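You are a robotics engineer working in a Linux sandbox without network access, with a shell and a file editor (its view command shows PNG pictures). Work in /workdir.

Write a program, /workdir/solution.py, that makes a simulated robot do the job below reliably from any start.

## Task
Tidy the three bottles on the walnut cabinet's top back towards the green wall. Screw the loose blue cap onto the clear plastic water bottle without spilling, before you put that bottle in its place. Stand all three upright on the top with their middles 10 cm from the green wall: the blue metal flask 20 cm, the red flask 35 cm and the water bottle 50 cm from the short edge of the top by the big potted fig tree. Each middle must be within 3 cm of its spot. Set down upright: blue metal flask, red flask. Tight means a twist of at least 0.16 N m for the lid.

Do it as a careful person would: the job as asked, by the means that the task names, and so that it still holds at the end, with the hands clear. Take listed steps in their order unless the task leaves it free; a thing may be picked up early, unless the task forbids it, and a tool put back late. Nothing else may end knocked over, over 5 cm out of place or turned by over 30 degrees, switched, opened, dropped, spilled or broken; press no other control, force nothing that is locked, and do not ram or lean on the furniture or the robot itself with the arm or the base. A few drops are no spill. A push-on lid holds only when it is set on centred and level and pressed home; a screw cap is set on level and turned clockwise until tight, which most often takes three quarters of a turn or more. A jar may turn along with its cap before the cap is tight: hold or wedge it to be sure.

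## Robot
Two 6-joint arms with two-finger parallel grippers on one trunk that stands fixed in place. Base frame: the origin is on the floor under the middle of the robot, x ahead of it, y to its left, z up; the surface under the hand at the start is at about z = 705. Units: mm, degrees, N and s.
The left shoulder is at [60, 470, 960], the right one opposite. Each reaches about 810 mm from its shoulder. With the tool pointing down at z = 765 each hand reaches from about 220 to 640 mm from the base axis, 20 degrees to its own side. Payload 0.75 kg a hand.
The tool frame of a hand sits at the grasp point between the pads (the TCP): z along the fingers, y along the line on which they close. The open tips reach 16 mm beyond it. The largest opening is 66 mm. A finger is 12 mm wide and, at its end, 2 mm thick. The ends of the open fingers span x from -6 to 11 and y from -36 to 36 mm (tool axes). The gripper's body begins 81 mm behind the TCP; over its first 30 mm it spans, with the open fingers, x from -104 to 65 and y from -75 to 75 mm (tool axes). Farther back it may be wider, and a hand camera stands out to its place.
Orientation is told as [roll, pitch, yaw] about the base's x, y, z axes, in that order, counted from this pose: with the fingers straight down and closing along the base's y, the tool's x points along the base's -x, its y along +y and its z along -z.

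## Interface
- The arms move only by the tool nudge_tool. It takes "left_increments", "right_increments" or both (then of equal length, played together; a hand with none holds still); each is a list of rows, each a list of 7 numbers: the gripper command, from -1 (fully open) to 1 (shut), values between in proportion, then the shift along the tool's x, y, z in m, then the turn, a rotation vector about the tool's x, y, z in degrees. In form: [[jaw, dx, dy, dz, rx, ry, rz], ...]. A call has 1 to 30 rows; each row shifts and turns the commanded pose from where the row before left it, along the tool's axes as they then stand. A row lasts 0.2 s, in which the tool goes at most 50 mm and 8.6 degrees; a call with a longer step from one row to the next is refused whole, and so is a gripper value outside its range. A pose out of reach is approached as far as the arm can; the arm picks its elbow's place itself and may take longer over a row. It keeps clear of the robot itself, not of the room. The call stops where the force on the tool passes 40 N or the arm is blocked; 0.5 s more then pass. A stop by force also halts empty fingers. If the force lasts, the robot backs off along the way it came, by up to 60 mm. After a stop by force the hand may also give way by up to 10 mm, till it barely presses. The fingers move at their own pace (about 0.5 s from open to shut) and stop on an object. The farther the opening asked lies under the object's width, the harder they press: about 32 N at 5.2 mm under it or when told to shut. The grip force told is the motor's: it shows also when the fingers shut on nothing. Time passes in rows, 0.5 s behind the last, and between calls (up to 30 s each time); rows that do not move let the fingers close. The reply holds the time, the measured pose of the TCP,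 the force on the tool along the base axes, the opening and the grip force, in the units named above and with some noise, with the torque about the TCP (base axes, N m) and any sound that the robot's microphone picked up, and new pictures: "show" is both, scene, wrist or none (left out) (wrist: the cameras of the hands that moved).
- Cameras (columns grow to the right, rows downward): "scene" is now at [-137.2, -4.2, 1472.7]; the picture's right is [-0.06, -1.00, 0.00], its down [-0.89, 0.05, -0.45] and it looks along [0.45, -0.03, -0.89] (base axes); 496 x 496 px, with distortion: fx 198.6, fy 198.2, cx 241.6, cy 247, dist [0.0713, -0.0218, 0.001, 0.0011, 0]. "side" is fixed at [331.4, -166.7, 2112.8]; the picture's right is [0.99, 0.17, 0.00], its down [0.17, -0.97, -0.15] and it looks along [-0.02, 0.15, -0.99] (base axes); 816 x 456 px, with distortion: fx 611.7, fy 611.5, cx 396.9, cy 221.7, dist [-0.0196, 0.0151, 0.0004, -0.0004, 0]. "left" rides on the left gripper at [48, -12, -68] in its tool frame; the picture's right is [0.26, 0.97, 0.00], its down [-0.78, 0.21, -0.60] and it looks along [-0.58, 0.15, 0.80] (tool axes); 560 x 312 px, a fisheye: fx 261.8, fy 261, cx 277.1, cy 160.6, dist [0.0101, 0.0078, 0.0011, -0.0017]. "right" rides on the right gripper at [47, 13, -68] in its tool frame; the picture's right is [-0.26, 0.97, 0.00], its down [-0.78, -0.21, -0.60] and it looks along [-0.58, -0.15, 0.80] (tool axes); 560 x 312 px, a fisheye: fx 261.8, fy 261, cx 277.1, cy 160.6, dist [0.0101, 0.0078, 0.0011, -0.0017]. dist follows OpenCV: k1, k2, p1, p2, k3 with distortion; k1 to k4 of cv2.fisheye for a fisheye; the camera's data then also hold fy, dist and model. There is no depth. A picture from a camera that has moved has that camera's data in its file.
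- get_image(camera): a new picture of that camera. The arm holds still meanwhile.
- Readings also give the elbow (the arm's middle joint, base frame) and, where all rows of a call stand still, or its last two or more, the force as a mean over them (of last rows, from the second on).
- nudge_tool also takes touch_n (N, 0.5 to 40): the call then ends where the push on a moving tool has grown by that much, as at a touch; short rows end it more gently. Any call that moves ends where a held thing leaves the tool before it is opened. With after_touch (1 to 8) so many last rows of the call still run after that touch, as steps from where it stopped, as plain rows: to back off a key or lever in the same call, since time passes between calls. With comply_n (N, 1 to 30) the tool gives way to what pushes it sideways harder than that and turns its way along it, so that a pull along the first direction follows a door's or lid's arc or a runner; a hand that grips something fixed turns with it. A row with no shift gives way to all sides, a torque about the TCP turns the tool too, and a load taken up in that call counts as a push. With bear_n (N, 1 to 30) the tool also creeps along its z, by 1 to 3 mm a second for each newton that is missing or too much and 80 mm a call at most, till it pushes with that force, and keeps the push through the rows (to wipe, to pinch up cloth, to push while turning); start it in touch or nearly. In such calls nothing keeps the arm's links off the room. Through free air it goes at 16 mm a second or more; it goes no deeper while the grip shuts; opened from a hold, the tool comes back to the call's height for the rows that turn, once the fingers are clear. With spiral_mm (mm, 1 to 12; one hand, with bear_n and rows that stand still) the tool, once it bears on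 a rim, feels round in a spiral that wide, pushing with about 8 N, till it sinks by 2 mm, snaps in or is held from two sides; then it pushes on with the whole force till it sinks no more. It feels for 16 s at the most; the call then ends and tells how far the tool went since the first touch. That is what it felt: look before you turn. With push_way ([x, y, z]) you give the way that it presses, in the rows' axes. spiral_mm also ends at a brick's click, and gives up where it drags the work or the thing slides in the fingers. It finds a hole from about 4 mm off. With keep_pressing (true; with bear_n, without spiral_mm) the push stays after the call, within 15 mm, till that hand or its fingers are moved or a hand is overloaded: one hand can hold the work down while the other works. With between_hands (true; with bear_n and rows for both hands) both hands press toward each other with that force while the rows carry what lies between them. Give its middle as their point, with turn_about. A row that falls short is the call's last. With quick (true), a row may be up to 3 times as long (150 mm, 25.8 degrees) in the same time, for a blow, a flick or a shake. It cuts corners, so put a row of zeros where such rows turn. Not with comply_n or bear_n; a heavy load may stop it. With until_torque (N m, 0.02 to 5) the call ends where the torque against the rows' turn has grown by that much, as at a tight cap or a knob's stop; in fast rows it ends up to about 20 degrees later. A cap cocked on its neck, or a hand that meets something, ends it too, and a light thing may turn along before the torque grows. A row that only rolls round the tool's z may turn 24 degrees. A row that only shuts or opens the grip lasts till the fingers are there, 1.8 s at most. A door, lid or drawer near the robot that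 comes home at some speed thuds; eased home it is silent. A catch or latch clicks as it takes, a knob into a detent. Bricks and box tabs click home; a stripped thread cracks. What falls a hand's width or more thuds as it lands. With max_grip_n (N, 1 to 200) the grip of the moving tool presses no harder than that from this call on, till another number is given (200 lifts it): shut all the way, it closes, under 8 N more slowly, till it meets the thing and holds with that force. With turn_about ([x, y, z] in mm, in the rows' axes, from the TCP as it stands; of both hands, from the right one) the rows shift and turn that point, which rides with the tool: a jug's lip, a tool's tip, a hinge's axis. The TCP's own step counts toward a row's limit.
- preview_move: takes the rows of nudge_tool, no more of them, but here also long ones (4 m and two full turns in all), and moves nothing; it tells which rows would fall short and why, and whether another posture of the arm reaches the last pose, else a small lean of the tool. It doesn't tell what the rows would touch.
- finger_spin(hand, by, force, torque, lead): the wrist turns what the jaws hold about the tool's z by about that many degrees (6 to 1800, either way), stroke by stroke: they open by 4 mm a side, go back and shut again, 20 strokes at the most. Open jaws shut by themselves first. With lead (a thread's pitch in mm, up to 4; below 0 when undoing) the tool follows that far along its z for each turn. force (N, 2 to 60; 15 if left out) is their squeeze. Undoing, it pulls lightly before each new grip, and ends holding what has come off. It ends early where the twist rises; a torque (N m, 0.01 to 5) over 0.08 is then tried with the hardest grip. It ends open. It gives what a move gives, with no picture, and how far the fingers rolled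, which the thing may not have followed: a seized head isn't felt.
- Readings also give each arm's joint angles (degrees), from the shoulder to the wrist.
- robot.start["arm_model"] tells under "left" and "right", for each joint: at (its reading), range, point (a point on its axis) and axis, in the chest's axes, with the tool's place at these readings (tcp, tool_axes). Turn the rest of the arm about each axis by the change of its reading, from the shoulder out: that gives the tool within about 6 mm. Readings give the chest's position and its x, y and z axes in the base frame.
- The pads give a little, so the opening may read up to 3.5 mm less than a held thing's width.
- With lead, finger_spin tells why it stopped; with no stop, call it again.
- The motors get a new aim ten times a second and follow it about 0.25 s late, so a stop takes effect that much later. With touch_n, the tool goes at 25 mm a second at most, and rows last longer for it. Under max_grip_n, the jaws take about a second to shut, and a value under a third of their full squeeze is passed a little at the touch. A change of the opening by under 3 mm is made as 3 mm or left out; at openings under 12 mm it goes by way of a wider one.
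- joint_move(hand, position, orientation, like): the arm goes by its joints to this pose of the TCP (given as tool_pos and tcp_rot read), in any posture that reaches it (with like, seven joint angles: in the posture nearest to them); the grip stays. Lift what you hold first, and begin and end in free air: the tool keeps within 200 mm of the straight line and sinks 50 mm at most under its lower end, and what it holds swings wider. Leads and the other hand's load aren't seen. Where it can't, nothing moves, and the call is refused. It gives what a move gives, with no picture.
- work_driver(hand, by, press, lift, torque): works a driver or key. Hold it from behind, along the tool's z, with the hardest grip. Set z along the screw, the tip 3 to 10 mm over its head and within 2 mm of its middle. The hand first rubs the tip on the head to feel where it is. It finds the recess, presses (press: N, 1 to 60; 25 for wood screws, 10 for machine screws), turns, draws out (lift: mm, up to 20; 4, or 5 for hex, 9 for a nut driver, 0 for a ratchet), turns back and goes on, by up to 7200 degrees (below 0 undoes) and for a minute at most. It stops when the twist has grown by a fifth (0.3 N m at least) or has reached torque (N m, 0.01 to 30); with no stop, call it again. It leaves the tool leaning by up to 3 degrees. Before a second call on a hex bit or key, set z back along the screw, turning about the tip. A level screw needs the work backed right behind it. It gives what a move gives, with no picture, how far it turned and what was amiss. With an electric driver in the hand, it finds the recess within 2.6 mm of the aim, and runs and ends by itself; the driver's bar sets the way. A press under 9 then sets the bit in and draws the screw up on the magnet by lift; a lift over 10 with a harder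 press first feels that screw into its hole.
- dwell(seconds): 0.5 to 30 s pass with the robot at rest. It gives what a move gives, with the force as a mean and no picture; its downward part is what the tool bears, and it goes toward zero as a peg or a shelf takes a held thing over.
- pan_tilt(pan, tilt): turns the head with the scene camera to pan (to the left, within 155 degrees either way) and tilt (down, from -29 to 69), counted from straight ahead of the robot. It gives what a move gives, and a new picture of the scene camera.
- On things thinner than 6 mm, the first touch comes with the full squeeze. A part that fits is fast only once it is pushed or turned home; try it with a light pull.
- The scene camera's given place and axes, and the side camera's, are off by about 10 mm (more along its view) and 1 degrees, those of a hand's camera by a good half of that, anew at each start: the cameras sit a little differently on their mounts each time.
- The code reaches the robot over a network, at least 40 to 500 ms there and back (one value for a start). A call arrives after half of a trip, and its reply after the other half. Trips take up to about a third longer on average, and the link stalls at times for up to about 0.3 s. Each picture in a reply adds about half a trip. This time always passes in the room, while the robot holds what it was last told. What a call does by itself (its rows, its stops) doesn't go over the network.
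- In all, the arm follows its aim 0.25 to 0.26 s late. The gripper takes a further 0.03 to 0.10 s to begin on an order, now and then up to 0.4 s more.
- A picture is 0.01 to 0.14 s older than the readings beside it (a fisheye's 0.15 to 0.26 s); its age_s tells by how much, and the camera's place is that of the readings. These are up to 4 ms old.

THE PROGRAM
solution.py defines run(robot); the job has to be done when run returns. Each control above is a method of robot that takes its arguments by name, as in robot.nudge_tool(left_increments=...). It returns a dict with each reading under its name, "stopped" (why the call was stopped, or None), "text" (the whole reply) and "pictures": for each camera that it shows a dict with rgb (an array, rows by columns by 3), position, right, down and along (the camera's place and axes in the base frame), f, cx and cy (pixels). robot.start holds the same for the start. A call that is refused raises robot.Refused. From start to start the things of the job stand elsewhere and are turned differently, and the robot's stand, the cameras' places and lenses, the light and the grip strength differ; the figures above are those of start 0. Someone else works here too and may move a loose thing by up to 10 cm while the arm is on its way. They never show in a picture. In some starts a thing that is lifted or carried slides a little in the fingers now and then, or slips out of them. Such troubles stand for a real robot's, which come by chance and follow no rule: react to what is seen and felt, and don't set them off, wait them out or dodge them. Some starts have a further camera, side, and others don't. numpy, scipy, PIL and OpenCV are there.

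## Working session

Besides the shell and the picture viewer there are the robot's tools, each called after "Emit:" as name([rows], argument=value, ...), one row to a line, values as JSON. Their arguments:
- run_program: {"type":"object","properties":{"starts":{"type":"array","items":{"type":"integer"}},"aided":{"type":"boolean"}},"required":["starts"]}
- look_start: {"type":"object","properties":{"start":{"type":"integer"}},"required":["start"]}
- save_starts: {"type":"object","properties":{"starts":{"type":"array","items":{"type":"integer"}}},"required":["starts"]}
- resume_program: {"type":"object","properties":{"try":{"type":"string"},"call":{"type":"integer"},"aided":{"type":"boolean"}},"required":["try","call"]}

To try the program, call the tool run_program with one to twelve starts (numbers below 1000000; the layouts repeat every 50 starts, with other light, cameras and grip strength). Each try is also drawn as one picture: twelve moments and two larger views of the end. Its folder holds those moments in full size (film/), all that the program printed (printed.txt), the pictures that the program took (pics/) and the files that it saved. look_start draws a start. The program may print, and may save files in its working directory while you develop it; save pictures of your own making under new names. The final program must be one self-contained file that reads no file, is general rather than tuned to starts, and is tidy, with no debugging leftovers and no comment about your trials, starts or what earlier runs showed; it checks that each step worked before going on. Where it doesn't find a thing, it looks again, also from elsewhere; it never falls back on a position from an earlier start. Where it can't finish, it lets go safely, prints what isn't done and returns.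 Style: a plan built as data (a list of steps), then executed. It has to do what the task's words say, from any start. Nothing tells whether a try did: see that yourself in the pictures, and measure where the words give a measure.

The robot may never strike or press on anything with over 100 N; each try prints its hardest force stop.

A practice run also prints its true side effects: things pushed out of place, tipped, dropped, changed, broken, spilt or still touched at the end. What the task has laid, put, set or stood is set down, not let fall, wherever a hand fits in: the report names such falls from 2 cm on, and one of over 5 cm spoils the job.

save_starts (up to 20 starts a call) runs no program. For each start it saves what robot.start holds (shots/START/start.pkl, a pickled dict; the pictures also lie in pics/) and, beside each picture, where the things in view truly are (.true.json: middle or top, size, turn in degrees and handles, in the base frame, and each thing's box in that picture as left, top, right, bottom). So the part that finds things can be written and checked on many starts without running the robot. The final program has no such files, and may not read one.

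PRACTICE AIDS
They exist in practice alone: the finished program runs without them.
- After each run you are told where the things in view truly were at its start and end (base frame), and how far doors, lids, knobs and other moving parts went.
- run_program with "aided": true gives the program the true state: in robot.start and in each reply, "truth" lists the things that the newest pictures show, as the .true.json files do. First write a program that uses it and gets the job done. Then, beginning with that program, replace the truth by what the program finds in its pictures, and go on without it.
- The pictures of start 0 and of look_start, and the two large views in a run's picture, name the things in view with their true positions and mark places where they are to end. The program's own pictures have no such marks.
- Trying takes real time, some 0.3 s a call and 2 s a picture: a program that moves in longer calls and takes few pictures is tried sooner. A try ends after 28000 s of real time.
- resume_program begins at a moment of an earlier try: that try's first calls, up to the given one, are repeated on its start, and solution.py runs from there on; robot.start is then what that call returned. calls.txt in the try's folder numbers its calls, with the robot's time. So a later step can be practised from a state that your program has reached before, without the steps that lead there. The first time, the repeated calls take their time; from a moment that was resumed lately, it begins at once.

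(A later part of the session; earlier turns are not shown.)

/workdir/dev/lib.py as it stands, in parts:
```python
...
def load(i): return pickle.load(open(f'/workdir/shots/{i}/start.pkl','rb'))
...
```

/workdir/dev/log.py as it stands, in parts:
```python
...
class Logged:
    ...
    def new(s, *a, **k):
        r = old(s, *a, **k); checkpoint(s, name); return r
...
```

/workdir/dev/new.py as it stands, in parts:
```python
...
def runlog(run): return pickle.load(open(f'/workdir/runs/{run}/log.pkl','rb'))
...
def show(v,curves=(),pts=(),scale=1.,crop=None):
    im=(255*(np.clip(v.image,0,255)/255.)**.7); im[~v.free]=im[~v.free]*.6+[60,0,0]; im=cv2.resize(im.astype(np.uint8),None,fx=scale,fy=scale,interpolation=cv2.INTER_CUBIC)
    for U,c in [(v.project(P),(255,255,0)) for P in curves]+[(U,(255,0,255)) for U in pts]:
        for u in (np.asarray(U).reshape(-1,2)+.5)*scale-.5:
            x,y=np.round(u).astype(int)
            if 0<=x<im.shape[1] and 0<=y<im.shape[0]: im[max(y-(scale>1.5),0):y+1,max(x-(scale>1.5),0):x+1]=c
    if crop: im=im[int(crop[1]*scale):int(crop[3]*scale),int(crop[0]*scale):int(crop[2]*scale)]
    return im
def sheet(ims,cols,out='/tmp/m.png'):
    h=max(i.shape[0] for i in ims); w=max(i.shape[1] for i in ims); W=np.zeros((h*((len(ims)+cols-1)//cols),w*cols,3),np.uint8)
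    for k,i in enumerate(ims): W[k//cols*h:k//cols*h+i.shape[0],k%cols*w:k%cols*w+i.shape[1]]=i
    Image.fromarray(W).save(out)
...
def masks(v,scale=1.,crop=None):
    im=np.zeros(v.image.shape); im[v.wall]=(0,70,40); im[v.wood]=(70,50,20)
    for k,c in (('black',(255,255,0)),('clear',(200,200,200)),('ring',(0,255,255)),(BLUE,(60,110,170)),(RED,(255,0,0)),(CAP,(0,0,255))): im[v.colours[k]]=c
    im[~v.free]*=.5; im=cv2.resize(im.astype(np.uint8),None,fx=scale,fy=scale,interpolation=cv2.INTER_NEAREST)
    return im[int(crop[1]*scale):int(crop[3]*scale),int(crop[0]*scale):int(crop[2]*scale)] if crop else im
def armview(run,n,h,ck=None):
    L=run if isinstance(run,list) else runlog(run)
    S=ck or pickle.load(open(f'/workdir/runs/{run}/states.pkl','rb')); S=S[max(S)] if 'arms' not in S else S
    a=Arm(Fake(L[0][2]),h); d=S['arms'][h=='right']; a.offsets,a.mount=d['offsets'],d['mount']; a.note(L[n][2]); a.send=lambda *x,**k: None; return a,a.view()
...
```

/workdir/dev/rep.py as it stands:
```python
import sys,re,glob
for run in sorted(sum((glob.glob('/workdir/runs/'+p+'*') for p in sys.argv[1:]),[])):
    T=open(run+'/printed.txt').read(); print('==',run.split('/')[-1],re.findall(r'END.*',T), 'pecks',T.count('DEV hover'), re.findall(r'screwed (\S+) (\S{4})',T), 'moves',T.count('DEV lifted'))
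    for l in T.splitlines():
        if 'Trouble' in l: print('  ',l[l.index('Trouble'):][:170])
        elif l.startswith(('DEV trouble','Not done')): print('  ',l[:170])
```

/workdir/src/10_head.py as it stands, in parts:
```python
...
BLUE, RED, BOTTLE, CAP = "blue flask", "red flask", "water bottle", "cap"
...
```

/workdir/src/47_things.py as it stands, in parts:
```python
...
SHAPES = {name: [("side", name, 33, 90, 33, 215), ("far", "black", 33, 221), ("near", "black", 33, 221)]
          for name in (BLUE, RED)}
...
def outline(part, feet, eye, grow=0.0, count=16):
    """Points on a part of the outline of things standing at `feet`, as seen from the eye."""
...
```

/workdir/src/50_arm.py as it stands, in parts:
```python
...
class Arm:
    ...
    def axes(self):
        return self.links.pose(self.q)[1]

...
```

Emit:
run_program(starts=[1,2,4,5,6,7])

```text
start 1: the program ran to its end; ended at 642 s after 348 calls; force stops 0; side effects: none; picture: runs/029_start1/film.png
truly, at the start (base frame, mm): vacuum flask middle [295.0, 269.0, 806.0], turned -97.0 degrees; narrow walnut top top [410.0, 69.0, 705.0], turned -90.0 degrees; vacuum flask middle [262.0, 71.0, 806.0], turned 54.0 degrees; water bottle middle [379.0, -59.0, 811.0], turned 108.0 degrees; flask cap middle [262.0, 71.0, 906.0], turned 54.0 degrees; flask cap middle [295.0, 269.0, 906.0], turned -97.0 degrees; lid middle [333.0, -180.0, 711.0], turned -90.0 degrees
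truly, at the end (base frame, mm): vacuum flask middle [503.0, 197.0, 806.0], turned -120.0 degrees; narrow walnut top top [410.0, 69.0, 705.0], turned -90.0 degrees; vacuum flask middle [506.0, 54.0, 806.0], turned 63.0 degrees; water bottle middle [496.0, -98.0, 811.0], turned 92.0 degrees; flask cap middle [503.0, 197.0, 906.0], turned -120.0 degrees; dark cloth middle [404.0, -503.0, 721.0], its own corners [[384.0, -483.0, 706.0], [333.0, -540.0, 721.0], [461.0, -610.0, 706.0], [463.0, -463.0, 706.0]], 37% lying open
 [ 1.2 -3.3 -2.6]
DEV   down [396.7 162.6 882.8] [-0.3 -0.5 -1. ] [-0.5 -0.9 -2.9]
DEV grip 61.4 [ 0.2 -0.2 -0.6]
DEV mark #282 0.3; DEV lifted [-0.7 -1.8  2.2] 61.4
DEV mark #286 0.1; DEV leg [1.4 0.8 0.1] 61.4 [-1.9  1.3 -3.1]
DEV mark #288 0.1; DEV leg [1.2 2.2 0.9] 61.4 [-6.1  6.9 -5.2]
DEV mark #290 0.3; DEV leg [-0.5  1.2  0.2] 61.4 [-0.6  0.9 -2.3]
DEV mark #292 0.3; DEV leg [ 1.4  0.5 -0.4] 61.4 [-3.2  4.6 -5.1]
DEV mark #294 0.3; DEV leg [1.6 0.1 0.1] 61.4 [ 3.  -2.7 -1.6]
DEV mark #297 0.4; DEV   set -2.0 [ 1.1 -0.4  0.6] [-8.7  9.5 -3.6]
DEV   set -7.0 [ 1.9 -0.7  0.8] [-11.9  14.9  -2.8]
DEV survey {'blue flask': ([508.0, 198.0], 1.52), 'red flask': ([514.0, 53.0], 2.09), 'water bottle': ([346.0, -50.0], 2.78)}

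CHECKPOINT 307 survey t 571.4
Done: stand the red flask on its spot.
DEV survey {'blue flask': ([507.0, 198.0], 1.52), 'red flask': ([513.0, 53.0], 2.13), 'water bottle': ([345.0, -50.0], 2.73)}

CHECKPOINT 310 survey t 574.8
DEV plan water bottle right pitch 62 headings 56 40 gap 46 via [426.4 -75.6] to [ 507.6 -100.6]
DEV glance blue flask 0.86 0.85 4; DEV glance red flask 1.47 1.47 6; DEV glance water bottle 1.88 1.87 4; DEV measure cap on the bottle [1.0] 80 80 [0.46, 0.47, 0.53]; DEV sight #317 water bottle [349.7 -48.  701.1]
DEV measure cap on the bottle [1.0] 80 80 [0.28, 0.25, 0.32]; DEV sight #323 water bottle [348.8 -49.3 702.2]
DEV   down [347.5 -51.3 941.8] [ 0.5 -0.1 -0.6] [ 0.  -2.3 -2.8]
DEV   down [347.3 -51.6 934.1] [ 0.9 -0.2  0. ] [-0.2  0.  -1.2]
DEV   down [347.1 -51.9 926.3] [-0.8 -0.3 -0.3] [-2.8 -4.6 -1.9]
DEV   down [346.9 -52.2 918.6] [ 0.2  0.6 -0.8] [-0.3 -3.4 -2.8]
DEV   down [346.9 -52.2 918.6] [-0.7 -0.5 -2.4] [-0.4  1.9 -1. ]
DEV grip 29.8 [-0.2 -1.1 -2.1]
DEV lifted [ 2.3  1.1 -0. ] 29.8
DEV leg [-0.8 -0.6  0.9] 29.8 [-4.5 -5.4 -9.2]
DEV leg [1.8 0.3 1.3] 29.8 [ 5.2  4.2 -2.1]
DEV leg [ 0.  -0.9  1. ] 29.8 [-6.3 -7.1 -8.5]
DEV leg [-0.1  0.  -2.2] 29.8 [-3.7 -1.7 -7.8]
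DEV leg [-1.1  0.2 -0.4] 29.8 [-3.9 -4.4 -6.2]
DEV   set -2.0 [1.2 2.6 0.5] [-2.2 -1.1 -4.7]
DEV   set -7.0 [2.4 3.6 0.4] [ 1.7  1.3 -1.5]
DEV survey {'blue flask': ([511.0, 195.0], 1.57), 'red flask': ([514.0, 52.0], 2.01), 'water bottle': ([502.0, -96.0], 3.47)}

CHECKPOINT 345 survey t 638.4
Done: stand the water bottle on its spot.
DEV survey {'blue flask': ([507.0, 196.0], 1.62), 'red flask': ([514.0, 52.0], 1.98), 'water bottle': ([502.0, -96.0], 3.44)}

CHECKPOINT 348 survey t 641.8
Done: check the whole row.
END t 641.8 calls 349

start 2: the program ran to its end; ended at 633 s after 389 calls; force stops 0; side effects: none; picture: runs/029_start2/film.png
truly, at the start (base frame, mm): vacuum flask middle [279.0, 367.0, 806.0], turned 121.0 degrees; narrow walnut top top [410.0, 119.0, 705.0], turned -90.0 degrees; vacuum flask middle [290.0, 197.0, 806.0], turned 121.0 degrees; water bottle middle [385.0, -26.0, 811.0], turned -48.0 degrees; flask cap middle [290.0, 197.0, 906.0], turned 121.0 degrees; flask cap middle [279.0, 367.0, 906.0], turned 121.0 degrees; lid middle [300.0, -60.0, 711.0], turned -90.0 degrees
truly, at the end (base frame, mm): vacuum flask middle [506.0, 248.0, 806.0], turned 119.0 degrees; narrow walnut top top [410.0, 119.0, 705.0], turned -90.0 degrees; vacuum flask middle [507.0, 96.0, 806.0], turned 154.0 degrees; water bottle middle [500.0, -56.0, 811.0], turned -57.0 degrees; flask cap middle [507.0, 248.0, 906.0], turned 119.0 degrees; dark cloth middle [404.0, -453.0, 721.0], its own corners [[384.0, -433.0, 706.0], [333.0, -490.0, 721.0], [461.0, -560.0, 706.0], [463.0, -413.0, 706.0]], 37% lying open; pothos in a red pot middle [362.0, -711.0, 884.0], turned -90.0 degrees
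6] 62.3
DEV mark #322 0.2; DEV leg [ 0.5 -0.6  1.9] 62.3 [-3.4  6.3 -7.2]
DEV mark #324 0.3; DEV leg [-0.7 -2.2  1.7] 62.3 [-3.1  1.7 -2.2]
DEV mark #326 0.1; DEV leg [ 1.6 -0.3  0. ] 62.3 [-2.2  3.3 -4.7]
DEV mark #328 0.2; DEV leg [ 0.6  0.5 -0.2] 62.3 [-3.9  4.4 -2.9]
DEV mark #330 0.2; DEV leg [-0.7  0.9 -0.5] 62.3 [-6.9  7.4 -5. ]
DEV mark #332 0.1; DEV leg [ 1.  -0.5 -0.1] 62.3 [-0.7  1.  -2.9]
DEV mark #334 0.1; DEV leg [-0.2  0.2 -0.2] 62.3 [-7.   6.4 -2.8]
DEV mark #337 0.2; DEV   set -2.0 [ 1.8 -1.9  1.2] [-2.4  2.6 -3.8]
DEV   set -7.0 [ 2.6 -3.4  1.3] [ 2.4 -2.9  1.9]
DEV survey {'blue flask': ([511.0, 251.0], 1.53), 'red flask': ([513.0, 99.0], 1.96), 'water bottle': ([370.0, -113.0], 2.16)}

CHECKPOINT 347 survey t 570.7
Done: stand the red flask on its spot.
DEV survey {'blue flask': ([511.0, 249.0], 1.55), 'red flask': ([514.0, 99.0], 2.03), 'water bottle': ([370.0, -113.0], 2.17)}

CHECKPOINT 350 survey t 573.2
DEV plan water bottle right pitch 62 headings 49 43 gap 47 via [436.9 -84.2] to [507.9 -48. ]
DEV glance blue flask 0.61 0.61 0; DEV glance red flask 0.85 0.83 6; DEV glance water bottle 1.8 1.76 11; DEV measure cap on the bottle [1.0] 80 80 [0.56, 0.5, 0.62]; DEV sight #357 water bottle [ 370.5 -114.3  702.6]
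DEV measure cap on the bottle [1.0] 79 79 [0.33, 0.27, 0.39]; DEV sight #363 water bottle [ 369.7 -115.7  703. ]
DEV   down [ 368.5 -117.5  942.8] [-0.9  0.8 -0.9] [-2.6 -0.8 -3. ]
DEV   down [ 368.1 -117.7  935.1] [ 1.2 -0.2  0.5] [4.4 5.5 0.3]
DEV   down [ 367.7 -117.9  927.4] [-1.  -0.1 -1. ] [-1.9 -2.4 -4. ]
DEV   down [ 367.3 -118.1  919.7] [-0.8 -1.  -1.7] [-4.4 -2.1 -2.8]
DEV   down [ 367.3 -118.1  919.7] [ 1.2 -0.   0. ] [ 3.6  5.4 -0.3]
DEV grip 30.1 [ 1.2 -0.2  0.1]
DEV lifted [ 0.6  1.3 -1.2] 30.1
DEV leg [-0.2 -0.3 -0.2] 30.1 [-6.4 -6.4 -8.1]
DEV leg [ 1.2 -1.1  0.6] 30.1 [-1.1 -2.8 -5. ]
DEV leg [-1.4  1.3 -0.2] 30.1 [-1.8 -0.3 -4. ]
DEV leg [-1.2  1.  -1.1] 30.1 [-8.7 -8.9 -7. ]
DEV leg [0.6 0.3 1.5] 30.1 [-13.  -12.8  -8. ]
DEV   set -2.0 [2.6 1.2 1. ] [ 6.3  5.6 -0.5]
DEV   set -7.0 [3.6 2.8 0.4] [ 2.3  2.7 -0.3]
DEV survey {'blue flask': ([510.0, 251.0], 1.65), 'red flask': ([514.0, 99.0], 2.04), 'water bottle': ([503.0, -47.0], 3.17)}

CHECKPOINT 386 survey t 630.8
Done: stand the water bottle on its spot.
DEV survey {'blue flask': ([510.0, 251.0], 1.64), 'red flask': ([514.0, 99.0], 2.04), 'water bottle': ([503.0, -47.0], 3.25)}

CHECKPOINT 389 survey t 633.3
Done: check the whole row.
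END t 633.3 calls 390

start 4: the program ran to its end; ended at 827 s after 500 calls; force stops 0; side effects: none; picture: runs/029_start4/film.png
truly, at the start (base frame, mm): vacuum flask middle [412.0, 239.0, 806.0], turned 113.0 degrees; narrow walnut top top [460.0, 19.0, 705.0], turned -90.0 degrees; vacuum flask middle [330.0, 115.0, 806.0], turned 154.0 degrees; water bottle middle [331.0, -58.0, 811.0], turned -112.0 degrees; flask cap middle [330.0, 115.0, 906.0], turned 154.0 degrees; flask cap middle [412.0, 239.0, 906.0], turned 113.0 degrees; lid middle [350.0, -191.0, 711.0], turned -90.0 degrees
truly, at the end (base frame, mm): vacuum flask middle [554.0, 144.0, 806.0], turned 105.0 degrees; narrow walnut top top [460.0, 19.0, 705.0], turned -90.0 degrees; vacuum flask middle [454.0, 59.0, 806.0], turned 150.0 degrees; water bottle middle [330.0, -58.0, 811.0], turned -114.0 degrees; lid middle [330.0, -58.0, 915.0], turned -119.0 degrees; dark cloth middle [454.0, -553.0, 721.0], its own corners [[434.0, -533.0, 706.0], [383.0, -590.0, 721.0], [511.0, -660.0, 706.0], [513.0, -513.0, 706.0]], 37% lying open
flask [0.41] 98 106 [0.33, 0.85, 0.3]; DEV sight #444 red flask [452.2  60.1 707.4]
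DEV measure red flask [0.33] 53 54 [0.21, 0.26, 0.18]; DEV sight #453 red flask [451.9  58.7 707.9]
DEV   down [456.5  79.1 949.4] [-0.5 -0.3 -1. ] [-10.9 -10.9  -4.5]
DEV   down [456.5  79.  940.1] [0.7 1.9 3.3] [4.1 3.6 0.7]
DEV   down [456.4  79.  930.8] [ 0.4 -0.9  0.1] [-4.1 -3.3 -2.7]
DEV   down [456.4  78.9 921.6] [-1.4 -1.6 -0.2] [-10.9 -11.5  -3.9]
DEV   down [456.4  78.8 912.3] [-0.8  0.5 -0.2] [-2.4 -1.6 -0.8]
DEV   down [456.3  78.8 903.1] [-0.7  1.  -3.5] [14.  14.4 -2.2]
DEV   down [454.8  73.9 893.1] [ 0.6  0.5 -0.3] [-3.4 -1.4 -2. ]
DEV   down [454.   68.  886.6] [ 0.5 -1.9 -0.6] [ 3.2  2.  -3.2]
DEV grip 61.0 [-0.5 -1.1 -0.6]
DEV mark #462 1.0; Trouble: the red flask has slid in the right hand.
DEV trouble at #462 5 ['attempt', 'stand', 'move', 'pick', 'check_hold']
DEV   set -2.0 [ 0.5 -0.2  0.1] [-6.3 -6.5  0. ]
DEV   set -7.0 [0.9 0.2 0. ] [-2.9 -2.6 -0.3]
DEV survey {'blue flask': ([555.0, 148.0], 2.15), 'red flask': ([455.0, 61.0], 1.91), 'water bottle': ([330.0, -58.0], 2.21)}

CHECKPOINT 472 survey t 778.0
DEV plan red flask right pitch 44 headings 78 44 gap 28 via [501.5  31.3] to [550.9   2.4]
DEV glance blue flask 1.02 1.02 8; DEV glance red flask 1.17 1.17 6; DEV glance water bottle 1.26 1.26 0; DEV measure red flask [0.4] 92 101 [0.33, 0.79, 0.31]; DEV sight #479 red flask [452.3  59.9 707.3]
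DEV measure red flask [0.31] 54 54 [0.22, 0.27, 0.18]; DEV sight #483 red flask [452.1  58.2 708.2]
DEV   down [456.9  79.5 949.7] [ 1.1  0.6 -0.8] [13.1 14.5  1.2]
DEV   down [456.8  79.2 940.4] [1.6 1.5 0.7] [14.5 14.9  2.4]
DEV   down [456.7  79.  931.1] [-1.8 -0.7 -1.5] [ 5.   5.2 -0.8]
DEV   down [456.7  78.8 921.8] [-0.   0.5  0.1] [14.6 12.9  0.4]
DEV   down [456.6  78.6 912.5] [-0.6  0.3  3.8] [11.2 12.6  1.2]
DEV   down [456.5  78.4 903.1] [ 0.8 -0.6  2. ] [-11.5 -12.1  -2.8]
DEV   down [456.2  74.4 899. ] [-1.   2.1  2. ] [ 9.3 10.2  0.1]
DEV   down [455.2  71.  892.8] [ 0.6 -0.3 -0. ] [8.2 7.  0.5]
DEV   down [454.1  67.6 886.6] [-0.7 -1.  -0.4] [13.3 12.1 -1.1]
DEV grip 60.9 [-0.4 -1.5 -1. ]
DEV mark #493 1.0; Trouble: the red flask has slid in the right hand.
DEV trouble at #493 5 ['attempt', 'stand', 'move', 'pick', 'check_hold']
DEV   set -2.0 [ 0.4 -0.2 -0. ] [8.6 6.8 1.1]
DEV   set -7.0 [-0.3  0.8  0.1] [-4.5 -3.8  0.4]
Not done: stand the red flask on its spot; stand the water bottle on its spot; check the whole row.
END t 826.5 calls 501

start 5: the program ran to its end; ended at 510 s after 313 calls; force stops 0; side effects: none; picture: runs/029_start5/film.png
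truly, at the start (base frame, mm): vacuum flask middle [261.0, 238.0, 806.0], turned -59.0 degrees; narrow walnut top top [410.0, 68.0, 705.0], turned -90.0 degrees; vacuum flask middle [337.0, 88.0, 806.0], turned -106.0 degrees; water bottle middle [376.0, -102.0, 811.0], turned 179.0 degrees; flask cap middle [261.0, 238.0, 906.0], turned -59.0 degrees; flask cap middle [337.0, 88.0, 906.0], turned -106.0 degrees; lid middle [330.0, -180.0, 711.0], turned -90.0 degrees
truly, at the end (base frame, mm): vacuum flask middle [511.0, 193.0, 806.0], turned -44.0 degrees; narrow walnut top top [410.0, 68.0, 705.0], turned -90.0 degrees; vacuum flask middle [505.0, 50.0, 806.0], turned -64.0 degrees; water bottle middle [499.0, -99.0, 811.0], turned 168.0 degrees; flask cap middle [511.0, 193.0, 906.0], turned -44.0 degrees; dark cloth middle [404.0, -503.0, 721.0], its own corners [[383.0, -483.0, 706.0], [333.0, -540.0, 721.0], [461.0, -610.0, 706.0], [463.0, -463.0, 706.0]], 37% lying open
350.4  78.7 889.2] [ 0.3 -1.3  2.1] [ 1.9 -2.7 -1.5]
DEV   down [348.2  82.  883.4] [ 0.   0.9 -0.2] [ 1.4 -0.2 -2.8]
DEV grip 61.5 [-0.2  0.7 -0.1]
DEV mark #247 0.1; DEV lifted [ 1.8 -1.1  2.5] 61.5
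DEV mark #250 0.1; DEV leg [1.4 0.2 4.5] 61.5 [-3.1  3.9 -4. ]
DEV mark #252 0.0; DEV leg [-0.3  0.5  0.7] 61.5 [-6.1  6.3 -6. ]
DEV mark #254 0.1; DEV leg [0.5 0.1 0.6] 61.5 [-8.7 11.  -7. ]
DEV mark #256 0.0; DEV leg [ 1.6 -0.6 -0.1] 61.5 [ 3.9 -6.3 -1.9]
DEV mark #258 0.1; DEV leg [ 0.4  1.3 -0.1] 61.5 [-10.   10.1  -4.5]
DEV mark #261 0.1; DEV   set -2.0 [ 2.1 -1.3  1.2] [ 3.6 -4.8 -0.9]
DEV   set -7.0 [ 3.8 -1.8  1.1] [ 13.6 -16.9   4.5]
DEV survey {'blue flask': ([517.0, 192.0], 2.01), 'red flask': ([508.0, 51.0], 1.9), 'water bottle': ([379.0, -102.0], 3.35)}

CHECKPOINT 271 survey t 448.5
Done: stand the red flask on its spot.
DEV survey {'blue flask': ([517.0, 192.0], 2.06), 'red flask': ([508.0, 49.0], 1.87), 'water bottle': ([379.0, -102.0], 3.33)}

CHECKPOINT 274 survey t 451.0
DEV plan water bottle right pitch 62 headings 49 40 gap 46 via [ 441.6 -101.9] to [505.6 -99.2]
DEV glance blue flask 0.69 0.7 9; DEV glance red flask 1.13 1.11 4; DEV glance water bottle 1.92 1.85 4; DEV measure cap on the bottle [0.96] 80 80 [0.48, 0.44, 0.53]; DEV sight #281 water bottle [381.3 -99.9 704. ]
DEV measure cap on the bottle [1.0] 80 80 [0.29, 0.24, 0.34]; DEV sight #289 water bottle [ 380.3 -100.7  704.7]
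DEV   down [ 377.8 -102.4  944.6] [-0.2  0.1  0.8] [-3.1 -3.9 -5.2]
DEV   down [ 377.8 -102.8  936.8] [1.  0.8 0.4] [3.4 4.9 0. ]
DEV   down [ 377.9 -103.1  929.1] [-0.5  0.3 -0.4] [-3.4 -4.7 -5.3]
DEV   down [ 378.  -103.5  921.3] [1.  1.1 0.3] [ 1.6  2.3 -1.1]
DEV   down [ 378.  -103.5  921.3] [ 0.   0.2 -0.6] [6.3 7.9 0.3]
DEV grip 30.3 [-0.4  0.5 -0.6]
DEV lifted [ 1.9  0.4 -1.2] 30.3
DEV leg [-0.5  0.3  1.2] 30.3 [-8.2 -6.6 -7.9]
DEV leg [0.1 0.4 0.2] 30.3 [ 1.7  1.2 -3.7]
DEV leg [ 0.1  0.4 -0.8] 30.3 [ 2.1  1.8 -4.8]
DEV leg [ 0.1 -0.3 -0.2] 30.0 [-1.2 -1.3 -3.7]
DEV   set -2.0 [1.3 0.5 1.1] [-0.1 -0.4 -3.7]
DEV   set -7.0 [2.7 1.7 1.1] [-4.6 -4.1 -2.3]
DEV survey {'blue flask': ([516.0, 192.0], 2.15), 'red flask': ([508.0, 49.0], 1.86), 'water bottle': ([504.0, -98.0], 3.4)}

CHECKPOINT 310 survey t 507.4
Done: stand the water bottle on its spot.
DEV survey {'blue flask': ([517.0, 193.0], 2.14), 'red flask': ([510.0, 49.0], 1.87), 'water bottle': ([504.0, -98.0], 3.43)}

CHECKPOINT 313 survey t 509.9
Done: check the whole row.
END t 509.9 calls 314

start 6: the program ran to its end; ended at 750 s after 441 calls; force stops 0; side effects: none; picture: runs/029_start6/film.png
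truly, at the start (base frame, mm): vacuum flask middle [291.0, 260.0, 806.0], turned -175.0 degrees; narrow walnut top top [410.0, 18.0, 705.0], turned -90.0 degrees; vacuum flask middle [363.0, 84.0, 806.0], turned -146.0 degrees; water bottle middle [323.0, -21.0, 811.0], turned 63.0 degrees; flask cap middle [291.0, 260.0, 906.0], turned -175.0 degrees; flask cap middle [363.0, 84.0, 906.0], turned -146.0 degrees; lid middle [300.0, -108.0, 711.0], turned -90.0 degrees
truly, at the end (base frame, mm): vacuum flask middle [510.0, 149.0, 806.0], turned -174.0 degrees; narrow walnut top top [410.0, 18.0, 705.0], turned -90.0 degrees; vacuum flask middle [506.0, 4.0, 806.0], turned -121.0 degrees; water bottle middle [501.0, -151.0, 811.0], turned 38.0 degrees; lid middle [501.0, -151.0, 915.0], turned -104.0 degrees; dark cloth middle [404.0, -553.0, 721.0], its own corners [[383.0, -533.0, 706.0], [333.0, -590.0, 721.0], [461.0, -660.0, 706.0], [463.0, -513.0, 706.0]], 37% lying open; flask cap middle [510.0, 149.0, 906.0], turned -174.0 degrees
  1.4] [-10.1  10.2  -4.2]
DEV   down [517.6 -30.1 930.5] [-0.1 -0.6 -0.9] [  8.9 -10.6  -0.3]
DEV   down [517.6 -30.1 920.9] [ 0.9 -0.8  0.3] [ 8.7 -9.1  0.8]
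DEV   down [517.5 -30.1 911.4] [ 0.  -0.7  0.5] [ 8.1 -9.6  0.9]
DEV   down [517.5 -30.1 901.8] [-0.8  0.5 -1.2] [ 0.2  0.2 -1.7]
DEV   down [513.4 -25.8 892.9] [-0.9  0.2  0. ] [ 5.4 -6.9 -0.3]
DEV   down [510.1 -22.  885.3] [-1.2  0.2 -0.9] [-2.5  3.7 -4.1]
DEV grip 61.4 [-1.   0.7 -0.8]
DEV mark #378 0.3; DEV lifted [-0.4  0.2  0.5] 61.4
DEV mark #384 0.4; DEV leg [4.  2.9 2.5] 61.4 [ 4.7 -6.4 -1.7]
DEV mark #391 0.3; DEV   set -2.0 [2.  1.  0.9] [ 0.9  1.2 -4.3]
DEV   set -7.0 [3.2 0.6 0.6] [ 2.2 -1.5 -1.5]
DEV survey {'blue flask': ([515.0, 147.0], 1.8), 'red flask': ([509.0, 1.0], 1.84), 'water bottle': ([422.0, -138.0], 3.6)}

CHECKPOINT 401 survey t 692.0
Done: stand the red flask on its spot.
DEV survey {'blue flask': ([515.0, 150.0], 1.79), 'red flask': ([510.0, 1.0], 1.84), 'water bottle': ([422.0, -139.0], 3.6)}

CHECKPOINT 404 survey t 694.6
DEV plan water bottle right pitch 62 headings 42 36 gap 45 via [ 463.2 -144.1] to [ 504.1 -148.5]
DEV glance blue flask 0.71 0.67 9; DEV glance red flask 0.87 0.87 6; DEV glance water bottle 1.61 1.65 4; DEV measure cap on the bottle [1.0] 80 80 [0.51, 0.36, 0.57]; DEV sight #411 water bottle [ 426.9 -138.2  701.6]
DEV measure cap on the bottle [1.0] 78 79 [0.31, 0.22, 0.36]; DEV sight #418 water bottle [ 426.2 -138.8  701.7]
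DEV   down [ 423.7 -141.   941.8] [ 0.3  0.4 -1. ] [ 0.8 -0.7 -4.5]
DEV   down [ 423.6 -141.1  934.1] [-0.  -0.2 -2. ] [ 3.6  1.1 -2.9]
DEV   down [ 423.5 -141.2  926.3] [-0.4 -0.6 -0.3] [-4.2 -3.9 -3.6]
DEV   down [ 423.4 -141.3  918.6] [1.  1.  1.2] [ 2.   2.7 -1.1]
DEV   down [ 423.4 -141.3  918.6] [-1.6 -1.1 -2.2] [-0.7  0.1 -1.8]
DEV grip 30.4 [-1.6 -1.7 -2.1]
DEV lifted [ 0.5  0.1 -3.1] 30.4
DEV leg [1.8 0.2 1.6] 30.4 [ 2.1  1.5 -3.5]
DEV leg [-0.2 -0.2  0.9] 30.4 [-4.7 -1.7 -5.7]
DEV leg [-0.4 -0.  -0.9] 30.4 [-0.7 -0.7 -4.6]
DEV   set -2.0 [ 1.4  2.5 -0. ] [-0.6  0.3 -5.3]
DEV   set -7.0 [ 4.   2.7 -0.3] [ 7.1  5.2 -1.7]
DEV survey {'blue flask': ([513.0, 148.0], 1.75), 'red flask': ([510.0, -0.0], 1.96), 'water bottle': ([503.0, -149.0], 3.17)}

CHECKPOINT 438 survey t 747.7
Done: stand the water bottle on its spot.
DEV survey {'blue flask': ([515.0, 147.0], 1.77), 'red flask': ([509.0, -0.0], 1.9), 'water bottle': ([503.0, -149.0], 3.25)}

CHECKPOINT 441 survey t 750.2
Done: check the whole row.
END t 750.2 calls 442

start 7: the program ran to its end; ended at 709 s after 366 calls; force stops 0; side effects: none; picture: runs/029_start7/film.png
truly, at the start (base frame, mm): vacuum flask middle [345.0, 263.0, 806.0], turned -177.0 degrees; narrow walnut top top [460.0, 69.0, 705.0], turned -90.0 degrees; vacuum flask middle [390.0, 54.0, 806.0], turned -123.0 degrees; water bottle middle [402.0, -55.0, 811.0], turned 20.0 degrees; flask cap middle [390.0, 54.0, 906.0], turned -123.0 degrees; flask cap middle [345.0, 263.0, 906.0], turned -177.0 degrees; lid middle [294.0, -180.0, 711.0], turned -90.0 degrees
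truly, at the end (base frame, mm): vacuum flask middle [561.0, 190.0, 806.0], turned -170.0 degrees; narrow walnut top top [460.0, 69.0, 705.0], turned -90.0 degrees; vacuum flask middle [561.0, 49.0, 806.0], turned -84.0 degrees; water bottle middle [551.0, -100.0, 811.0], turned 8.0 degrees; dark cloth middle [454.0, -503.0, 721.0], its own corners [[434.0, -483.0, 706.0], [383.0, -540.0, 721.0], [511.0, -610.0, 706.0], [513.0, -463.0, 706.0]], 37% lying open; flask cap middle [561.0, 190.0, 906.0], turned -170.0 degrees
67.2 896.8] [1.2 1.1 0.3] [-1.9  1.7 -3.9]
DEV   down [468.4  70.4 891. ] [-0.7 -1.7  1.4] [ 2.3 -1.7 -3.5]
DEV   down [466.3  73.5 885.1] [ 1.3  0.7 -0.7] [ 6.5 -5.  -1.3]
DEV grip 61.1 [ 0.8  0.3 -0.5]
DEV mark #302 0.3; DEV lifted [ 0.6 -1.1  1.8] 61.1
DEV mark #306 0.3; DEV leg [1.9 1.  2.1] 61.1 [-2.3  2.6 -4.6]
DEV mark #308 0.3; DEV leg [2.1 0.  4.5] 61.1 [-3.3  2.4 -2.6]
DEV mark #310 0.3; DEV leg [2.1 1.1 1.6] 61.1 [-2.5  1.8 -4.2]
DEV mark #314 0.4; DEV   set -2.0 [ 4.5 -0.1  1. ] [ 15.1 -14.9  -1.7]
DEV   set -7.0 [ 3.4 -2.7  1. ] [ 8.1 -7.5 -0.4]
DEV survey {'blue flask': ([561.0, 187.0], 1.77), 'red flask': ([562.0, 43.0], 1.81), 'water bottle': ([352.0, -47.0], 2.73)}

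CHECKPOINT 324 survey t 632.4
Done: stand the red flask on its spot.
DEV survey {'blue flask': ([561.0, 187.0], 1.74), 'red flask': ([563.0, 43.0], 1.77), 'water bottle': ([352.0, -47.0], 2.72)}

CHECKPOINT 327 survey t 636.1
DEV plan water bottle right pitch 62 headings 55 37 gap 45 via [450.9 -77.5] to [ 550.3 -103.2]
DEV glance blue flask 1.34 1.34 0; DEV glance red flask 1.04 1.04 8; DEV glance water bottle 1.75 1.77 11; DEV measure cap on the bottle [1.0] 80 80 [0.48, 0.56, 0.65]; DEV sight #334 water bottle [354.  -49.3 703.3]
DEV measure cap on the bottle [1.0] 78 78 [0.3, 0.33, 0.4]; DEV sight #340 water bottle [353.5 -49.9 704.1]
DEV   down [352.  -53.5 943.8] [-0.4  0.4 -0.8] [ 0.3  1.5 -0.5]
DEV   down [351.8 -53.3 936. ] [ 0.9  1.3 -0.6] [ 2.4  4.3 -1.7]
DEV   down [351.5 -53.2 928.3] [-1.4 -2.1 -1.4] [-5.8 -6.  -4. ]
DEV   down [351.3 -53.1 920.6] [ 0.3 -0.1 -1.2] [ 2.3  4.5 -0.1]
DEV   down [351.3 -53.1 920.6] [1.3 0.2 1.1] [3.4 4.4 0.2]
DEV grip 30.2 [1.1 0.3 1.1]
DEV lifted [ 1.6  1.  -1.6] 30.2
DEV leg [-0.3 -0.6  1.3] 30.2 [-7.3 -9.6 -7.6]
DEV leg [ 0.1 -0.2 -0.8] 30.2 [-2.1 -1.2 -4.5]
DEV leg [ 0.1 -0.8  0.6] 30.2 [ -8.6 -10.   -9. ]
DEV leg [ 0.7  2.  -0.1] 30.2 [-3.2 -1.8 -5.4]
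DEV leg [0.5 0.6 1.1] 30.2 [ 2.5  2.1 -3. ]
DEV leg [-1.  -0.4 -0.5] 30.2 [-14.4 -11.   -9.4]
DEV   set -2.0 [2.6 1.7 0.4] [12.8  9.7 -0.1]
DEV   set -7.0 [3.2 1.6 0.2] [ 2.2  1.2 -1.4]
DEV survey {'blue flask': ([561.0, 187.0], 1.67), 'red flask': ([562.0, 43.0], 1.8), 'water bottle': ([550.0, -98.0], 2.75)}

CHECKPOINT 363 survey t 705.3
Done: stand the water bottle on its spot.
DEV survey {'blue flask': ([563.0, 188.0], 1.66), 'red flask': ([562.0, 45.0], 1.8), 'water bottle': ([551.0, -100.0], 2.64)}

CHECKPOINT 366 survey t 709.1
Done: check the whole row.
END t 709.1 calls 367
```

```bash
cd /workdir; python3 dev/rep.py 029
```

```text
== 029_start1 ['END t 641.8 calls 349'] pecks 1 [('280.0', '0.40')] moves 5
== 029_start2 ['END t 633.3 calls 390'] pecks 4 [('275.0', '0.45')] moves 5
== 029_start4 ['END t 826.5 calls 501'] pecks 1 [('275.0', '0.43')] moves 4
   Trouble: the red flask has slid in the left hand.
   DEV trouble at #74 5 ['attempt', 'cap_bottle', 'make_room', 'move', 'check_hold']
   Trouble: the red flask has slid in the left hand.
   DEV trouble at #112 5 ['attempt', 'cap_bottle', 'make_room', 'move', 'check_hold']
   Trouble: the red flask has slid in the right hand.
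   DEV trouble at #323 5 ['attempt', 'stand', 'move', 'pick', 'check_hold']
   Trouble: the red flask has slid in the right hand.
   DEV trouble at #358 5 ['attempt', 'stand', 'move', 'pick', 'check_hold']
   Trouble: the red flask has slid in the right hand.
   DEV trouble at #392 5 ['attempt', 'stand', 'move', 'pick', 'check_hold']
   Trouble: the red flask has slid in the right hand.
   DEV trouble at #427 5 ['attempt', 'stand', 'move', 'pick', 'check_hold']
   Trouble: the red flask has slid in the right hand.
   DEV trouble at #462 5 ['attempt', 'stand', 'move', 'pick', 'check_hold']
   Trouble: the red flask has slid in the right hand.
   DEV trouble at #493 5 ['attempt', 'stand', 'move', 'pick', 'check_hold']
   Not done: stand the red flask on its spot; stand the water bottle on its spot; check the whole row.
== 029_start5 ['END t 509.9 calls 314'] pecks 2 [('275.0', '0.61')] moves 4
== 029_start6 ['END t 750.2 calls 442'] pecks 1 [('275.0', '0.45')] moves 6
   Trouble: the cap does not sit well in the right hand.
   DEV trouble at #153 5 ['attempt', 'cap_bottle', 'new', 'seat_cap', 'cap_and_neck']
== 029_start7 ['END t 709.1 calls 367'] pecks 1 [('275.0', '0.45')] moves 6
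   Trouble: the right arm was stopped: stopped in row 6 (right hand): the held thing left the tool; the commanded pose is now the measured one.
   DEV trouble at #106 6 ['attempt', 'cap_bottle', 'make_room', 'move', 'follow', 'send']
```

```bash
cd /workdir && cat >> dev/log.py <<'EOF'
_print = print; _dev = open('dev.txt', 'w')
def print(*a, **k):
    _print(*a, **k, file=_dev, flush=True)
    if not str(a[0]).lstrip().startswith(('DEV', 'CHECKPOINT', 'Done')): _print(*a, **k)
EOF
sed -i "s#open(run+'/printed.txt')#open(run+('/dev.txt' if os.path.exists(run+'/dev.txt') else '/printed.txt'))#; s/import sys,re,glob/import sys,re,glob,os/" dev/rep.py
grep -n "mark\|grip\|lifted\|set \|sight\|plan" runs/029_start4/printed.txt | head -36 | sed 's/DEV glance[^;]*; //g' | cut -c1-190; cat > /tmp/t.py <<'EOF'
exec(open('/workdir/dev/new.py').read())
import re
L=runlog('029_start4'); S=pickle.load(open('/workdir/runs/029_start4/states.pkl','rb')); S=S[max(S)]
T=open('/workdir/runs/029_start4/printed.txt').read(); N=[int(x) for x in re.findall(r'mark #(\d+)',T)]; print(N)
ims=[]
for n in (N[0],N[1],74,112,323):
    h='left' if 'left_increments' in L[n][1] else 'right'; a,v=armview(L,n,h,S); ims.append(show(v))
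ims.append(masks(v))
sheet(ims,2)
EOF
python3 /tmp/t.py
```

```text
6:DEV plan red flask left pitch 58 headings -53 -46 gap 34 via [450.9  62.5] to [450.9  62.5]
7:DEV plan blue flask left pitch 58 headings -33 -41 gap 36 via [481.4 196.6] to [551.  152.4]
8:DEV plan red flask right pitch 44 headings 78 44 gap 28 via [500.9  32.4] to [550.9   2.4]
10:DEV measure red flask [0.73] 82 94 [0.44, 0.46, 0.36]; DEV sight #53 red flask [329.  117.9 707.2]
11:DEV measure red flask [0.39] 56 57 [0.32, 0.19, 0.26]; DEV sight #57 red flask [329.2 117.8 707.3]
21:DEV grip 62.2 [-0.8 -0.2 -0.6]
22:DEV mark #67 0.2; DEV lifted [ 2.7 -2.9  6.5] 63.4
23:DEV mark #74 1.0; Trouble: the red flask has slid in the left hand.
25:DEV   set -2.0 [ 5.2 -6.9 20.6] [-3.4  3.7 19.4]
29:DEV plan red flask left pitch 58 headings -45 -46 gap 44 via [450.9  62.5] to [450.9  62.5]
30:DEV plan blue flask left pitch 58 headings -33 -41 gap 36 via [481.4 196.6] to [551.  152.4]
31:DEV plan red flask right pitch 44 headings 78 44 gap 28 via [500.9  32.4] to [550.9   2.4]
33:DEV measure red flask [0.78] 87 101 [0.48, 0.39, 0.36]; DEV sight #90 red flask [333.5 110.  707.2]
34:DEV measure red flask [0.38] 55 59 [0.3, 0.16, 0.25]; DEV sight #96 red flask [334.3 109.7 707.2]
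43:DEV grip 61.3 [0.5 0.2 0.2]
44:DEV mark #105 0.0; DEV lifted [ 3.  -3.5  7.6] 63.1
45:DEV mark #112 1.0; Trouble: the red flask has slid in the left hand.
47:DEV   set -2.0 [ 4.7 -5.3 21.9] [-2.4  7.4 19.6]
51:DEV plan red flask left pitch 58 headings -45 -46 gap 42 via [450.9  62.5] to [450.9  62.5]
52:DEV plan blue flask left pitch 58 headings -33 -41 gap 36 via [481.4 196.6] to [551.  152.4]
53:DEV plan red flask right pitch 44 headings 78 44 gap 28 via [500.9  32.4] to [550.9   2.4]
55:DEV measure red flask [0.8] 82 95 [0.5, 0.37, 0.36]; DEV sight #128 red flask [341.5 105.7 707.1]
56:DEV measure red flask [0.38] 53 56 [0.34, 0.18, 0.26]; DEV sight #133 red flask [341.9 105.4 707.2]
65:DEV grip 61.2 [ 1.1 -0.2 -0.7]
66:DEV mark #142 0.0; DEV lifted [-0.7 -1.8  1.6] 61.2
67:DEV mark #144 0.0; DEV leg [ 1.8 -2.6  5.3] 61.2 [-6.2  8.2 -5.8]
68:DEV mark #146 0.0; DEV leg [ 0.5 -3.   2.1] 61.2 [-0.3  0.6 -1.7]
69:DEV mark #148 0.1; DEV leg [ 1.9 -3.7  2.7] 61.2 [ 4.4 -4.5 -2.5]
70:DEV mark #150 0.1; DEV leg [ 1.4 -0.1  0. ] 61.2 [ 5.1 -4.1 -4.6]
71:DEV mark #153 0.0; DEV   set -2.0 [ 0.2 -0.6  0.9] [-0.9  2.3 -3.4]
72:DEV   set -7.0 [ 1.  -1.6  0.8] [-6.3  7.  -2.2]
86:DEV measure cap [1.0] 80 80 [0.25, 0.3, 0.91]; DEV sight #188 cap [ 349.3 -192.1  701.6]
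87:DEV measure cap [1.0] 80 80 [0.21, 0.24, 0.58]; DEV sight #192 cap [ 349.7 -192.2  703. ]
92:DEV grip 30.0 [0.5 0.5 1.5]
96:DEV measure cap [0.79] 43 48 [0.48, 0.2, 0.65]; DEV measure neck ring [0.43] 32 39 [0.19, 0.25, 0.2]; DEV hover #211 [327.3 -58.5 705.2] offset [0. 0. 0.] drift [0. 0. 0.] at [  0.1  -0.7
129:DEV plan blue flask left pitch 58 headings -33 -41 gap 36 via [481.4 196.6] to [551.  152.4]
[67, 74, 105, 112, 142, 144, 146, 148, 150, 153, 271, 274, 276, 278, 280, 282, 285, 323, 358, 392, 427, 462, 493]
```

View /tmp/m.png

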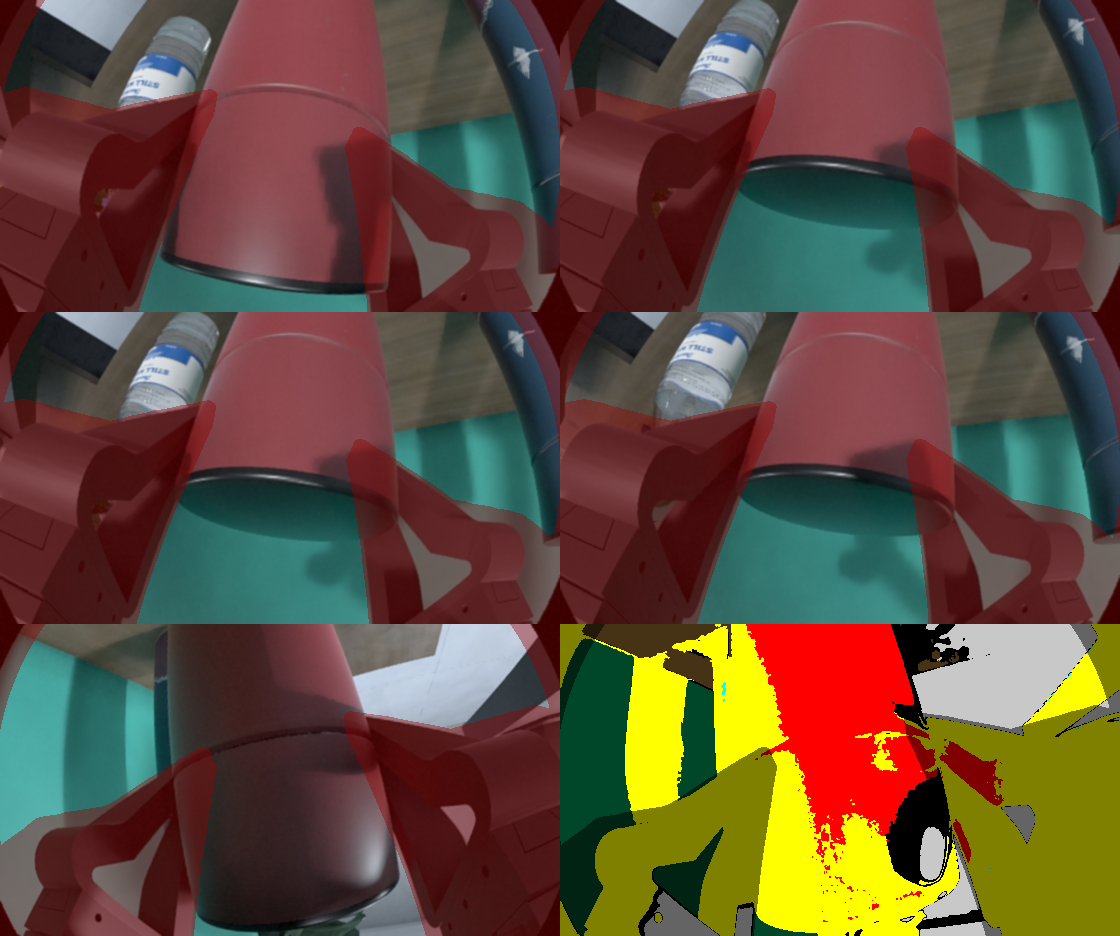

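```bash
cd /workdir && grep -B14 -A8 "held thing left" runs/029_start7/printed.txt | grep -v "down\|^$" | sed 's/DEV glance[^;]*; //g' | cut -c1-200; echo; grep -B12 -A14 "does not sit well" runs/029_start6/printed.txt | grep -v "down\|^$" | sed 's/DEV glance[^;]*; //g' | cut -c1-200; cat > /tmp/t.py <<'EOF'
exec(open('/workdir/dev/new.py').read())
L=runlog('029_start6'); S=pickle.load(open('/workdir/runs/029_start6/states.pkl','rb')); k=max(n for n in S if n<153); print(k); S=S[k]
ims=[]
a,v=armview(L,153,'right',S); foot=a.tcp+a.axes@S['arms'][1]['hold']['foot']
ims+=[show(v,[outline(p,foot,v.eye,0,40) for p in SHAPES[CAP]],scale=1.5),masks(v,1.5)]
sheet(ims,1)
for n in range(k-5,156): print(n,L[n][2].get('right_opening'),L[n][2].get('right_finger_force'),L[n][2].get('right_tool_pos'),[l[:150] for l in L[n][2]['text'].split('\n') if not l.startswith(('left','right','chest','head','t:'))])
L=runlog('029_start7')
for n in range(101,110): print(n,L[n][2].get('right_opening'),L[n][2].get('right_finger_force'),L[n][2].get('right_tool_pos'),[l[:150] for l in L[n][2]['text'].split('\n') if not l.startswith(('left','right','chest','head','t:'))])
EOF
python3 /tmp/t.py
```

```text
DEV survey {'blue flask': ([345.0, 259.0], 1.73), 'red flask': ([460.0, 82.0], 1.58), 'water bottle': ([401.0, -54.0], 3.27), 'cap': ([294.0, -182.0], 1.24)}
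CHECKPOINT 87 survey t 183.3
DEV plan water bottle right pitch 75 headings 51 55 gap 100 via [350.6 -52. ] to [350.6 -52. ]
DEV station [350.6 -52. ] -65 ['water bottle'] 0.02
DEV measure neck ring [0.97] 80 80 [0.43, 0.37, 1.0]; DEV sight #94 water bottle [402.7 -58.2 707.1]
DEV measure neck ring [0.99] 80 80 [0.33, 0.31, 0.79]; DEV sight #99 water bottle [402.8 -58.1 706.6]
DEV grip 26.0 [ 0.4  0.6 -0.6]
DEV lifted [ 2.   1.3 -3. ] 25.8
Trouble: the right arm was stopped: stopped in row 6 (right hand): the held thing left the tool; the commanded pose is now the measured one.
DEV trouble at #106 6 ['attempt', 'cap_bottle', 'make_room', 'move', 'follow', 'send']
DEV survey {'blue flask': ([347.0, 260.0], 1.58), 'red flask': ([460.0, 82.0], 1.57), 'water bottle': ([395.0, -52.0], 3.36), 'cap': ([297.0, -176.0], 1.17)}
CHECKPOINT 113 survey t 232.8
DEV plan water bottle right pitch 75 headings 50 55 gap 103 via [376.7 -55. ] to [350.6 -52. ]
DEV station [350.6 -52. ] -65 ['water bottle'] 0.02
DEV measure neck ring [0.97] 80 80 [0.4, 0.41, 0.99]; DEV sight #120 water bottle [395.8 -57.  706.9]
DEV measure neck ring [1.0] 80 80 [0.35, 0.31, 0.8]; DEV sight #125 water bottle [396.2 -56.9 706.6]

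CHECKPOINT 130 take_hold t 236.1
DEV measure cap [1.0] 80 80 [0.29, 0.22, 0.83]; DEV sight #137 cap [ 304.3 -258.8  700.5]
DEV measure cap [1.0] 80 80 [0.23, 0.18, 0.5]; DEV sight #140 cap [ 304.3 -259.2  700.4]
DEV grip 30.4 [0.5 0.8 1.1]
CHECKPOINT 146 fetch_cap t 263.8
DEV measure cap [0.63] 57 61 [0.26, 0.2, 0.42]; DEV measure neck ring [0.95] 80 80 [0.31, 0.14, 1.1]; DEV far #148 [-0.5 -1.1 19.2] [ 422.5 -139.4  703.3]
Trouble: the cap does not sit well in the right hand.
DEV trouble at #153 5 ['attempt', 'cap_bottle', 'new', 'seat_cap', 'cap_and_neck']
DEV   set 1.0 [2.1 4.  2.5] [ 5.3  5.6 -2.8]
DEV   set -1.0 [-0.2  0.3 -0.3] [-0.7  0.3 -4.1]
DEV   set -3.0 [ 1.1  0.5 -0.1] [ 0.4 -4.2  5.9]
DEV survey {'blue flask': ([296.0, 261.0], 1.3), 'red flask': ([362.0, 85.0], 1.24), 'water bottle': ([422.0, -137.0], 3.01), 'cap': ([303.0, -257.0], 1.52)}
CHECKPOINT 172 survey t 324.8
DEV station [ 423.  -139.3] -43 [] -0.94
DEV side 1591 31.3; DEV side foot #179 [ 422.9 -139.5  704.4] [ 423.  -139.3]
146
141 46.2 0.0 [300.2, -263.0, 730.3] []
142 46.2 0.2 [300.7, -265.2, 722.9] []
143 46.2 0.1 [301.4, -264.3, 722.8] []
144 30.4 24.3 [301.7, -264.2, 723.0] []
145 30.4 23.6 [301.7, -262.0, 739.7] []
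146 30.4 24.2 [296.0, -259.6, 982.8] []
147 30.4 23.9 [417.9, -144.0, 985.1] []
148 30.4 23.7 [418.0, -144.0, 985.2] []
149 30.4 23.5 [418.3, -143.9, 948.7] []
150 30.4 23.6 [418.3, -143.5, 943.6] []
151 30.4 24.0 [418.5, -146.4, 945.1] []
152 30.4 23.8 [418.4, -143.0, 945.2] []
153 30.4 24.1 [418.5, -143.1, 945.1] []
154 30.4 24.2 [419.1, -142.8, 981.6] []
155 30.4 24.2 [294.5, -258.8, 987.3] []
101 52.1 0.0 [400.6, -57.3, 926.0] []
102 52.1 0.2 [400.9, -56.3, 915.7] []
103 52.1 0.0 [401.0, -56.8, 914.6] []
104 26.0 26.7 [401.0, -56.9, 914.6] []
105 25.8 26.6 [403.0, -55.8, 926.6] []
106 0.0 19.7 [354.8, -53.8, 938.5] ['stopped in row 6 (right hand): the held thing left the tool; the commanded pose is now the measured one']
107 52.5 0.0 [354.4, -54.5, 938.4] []
108 52.5 0.1 [353.8, -54.8, 964.6] []
109 52.5 0.1 [353.9, -53.6, 974.2] []
```

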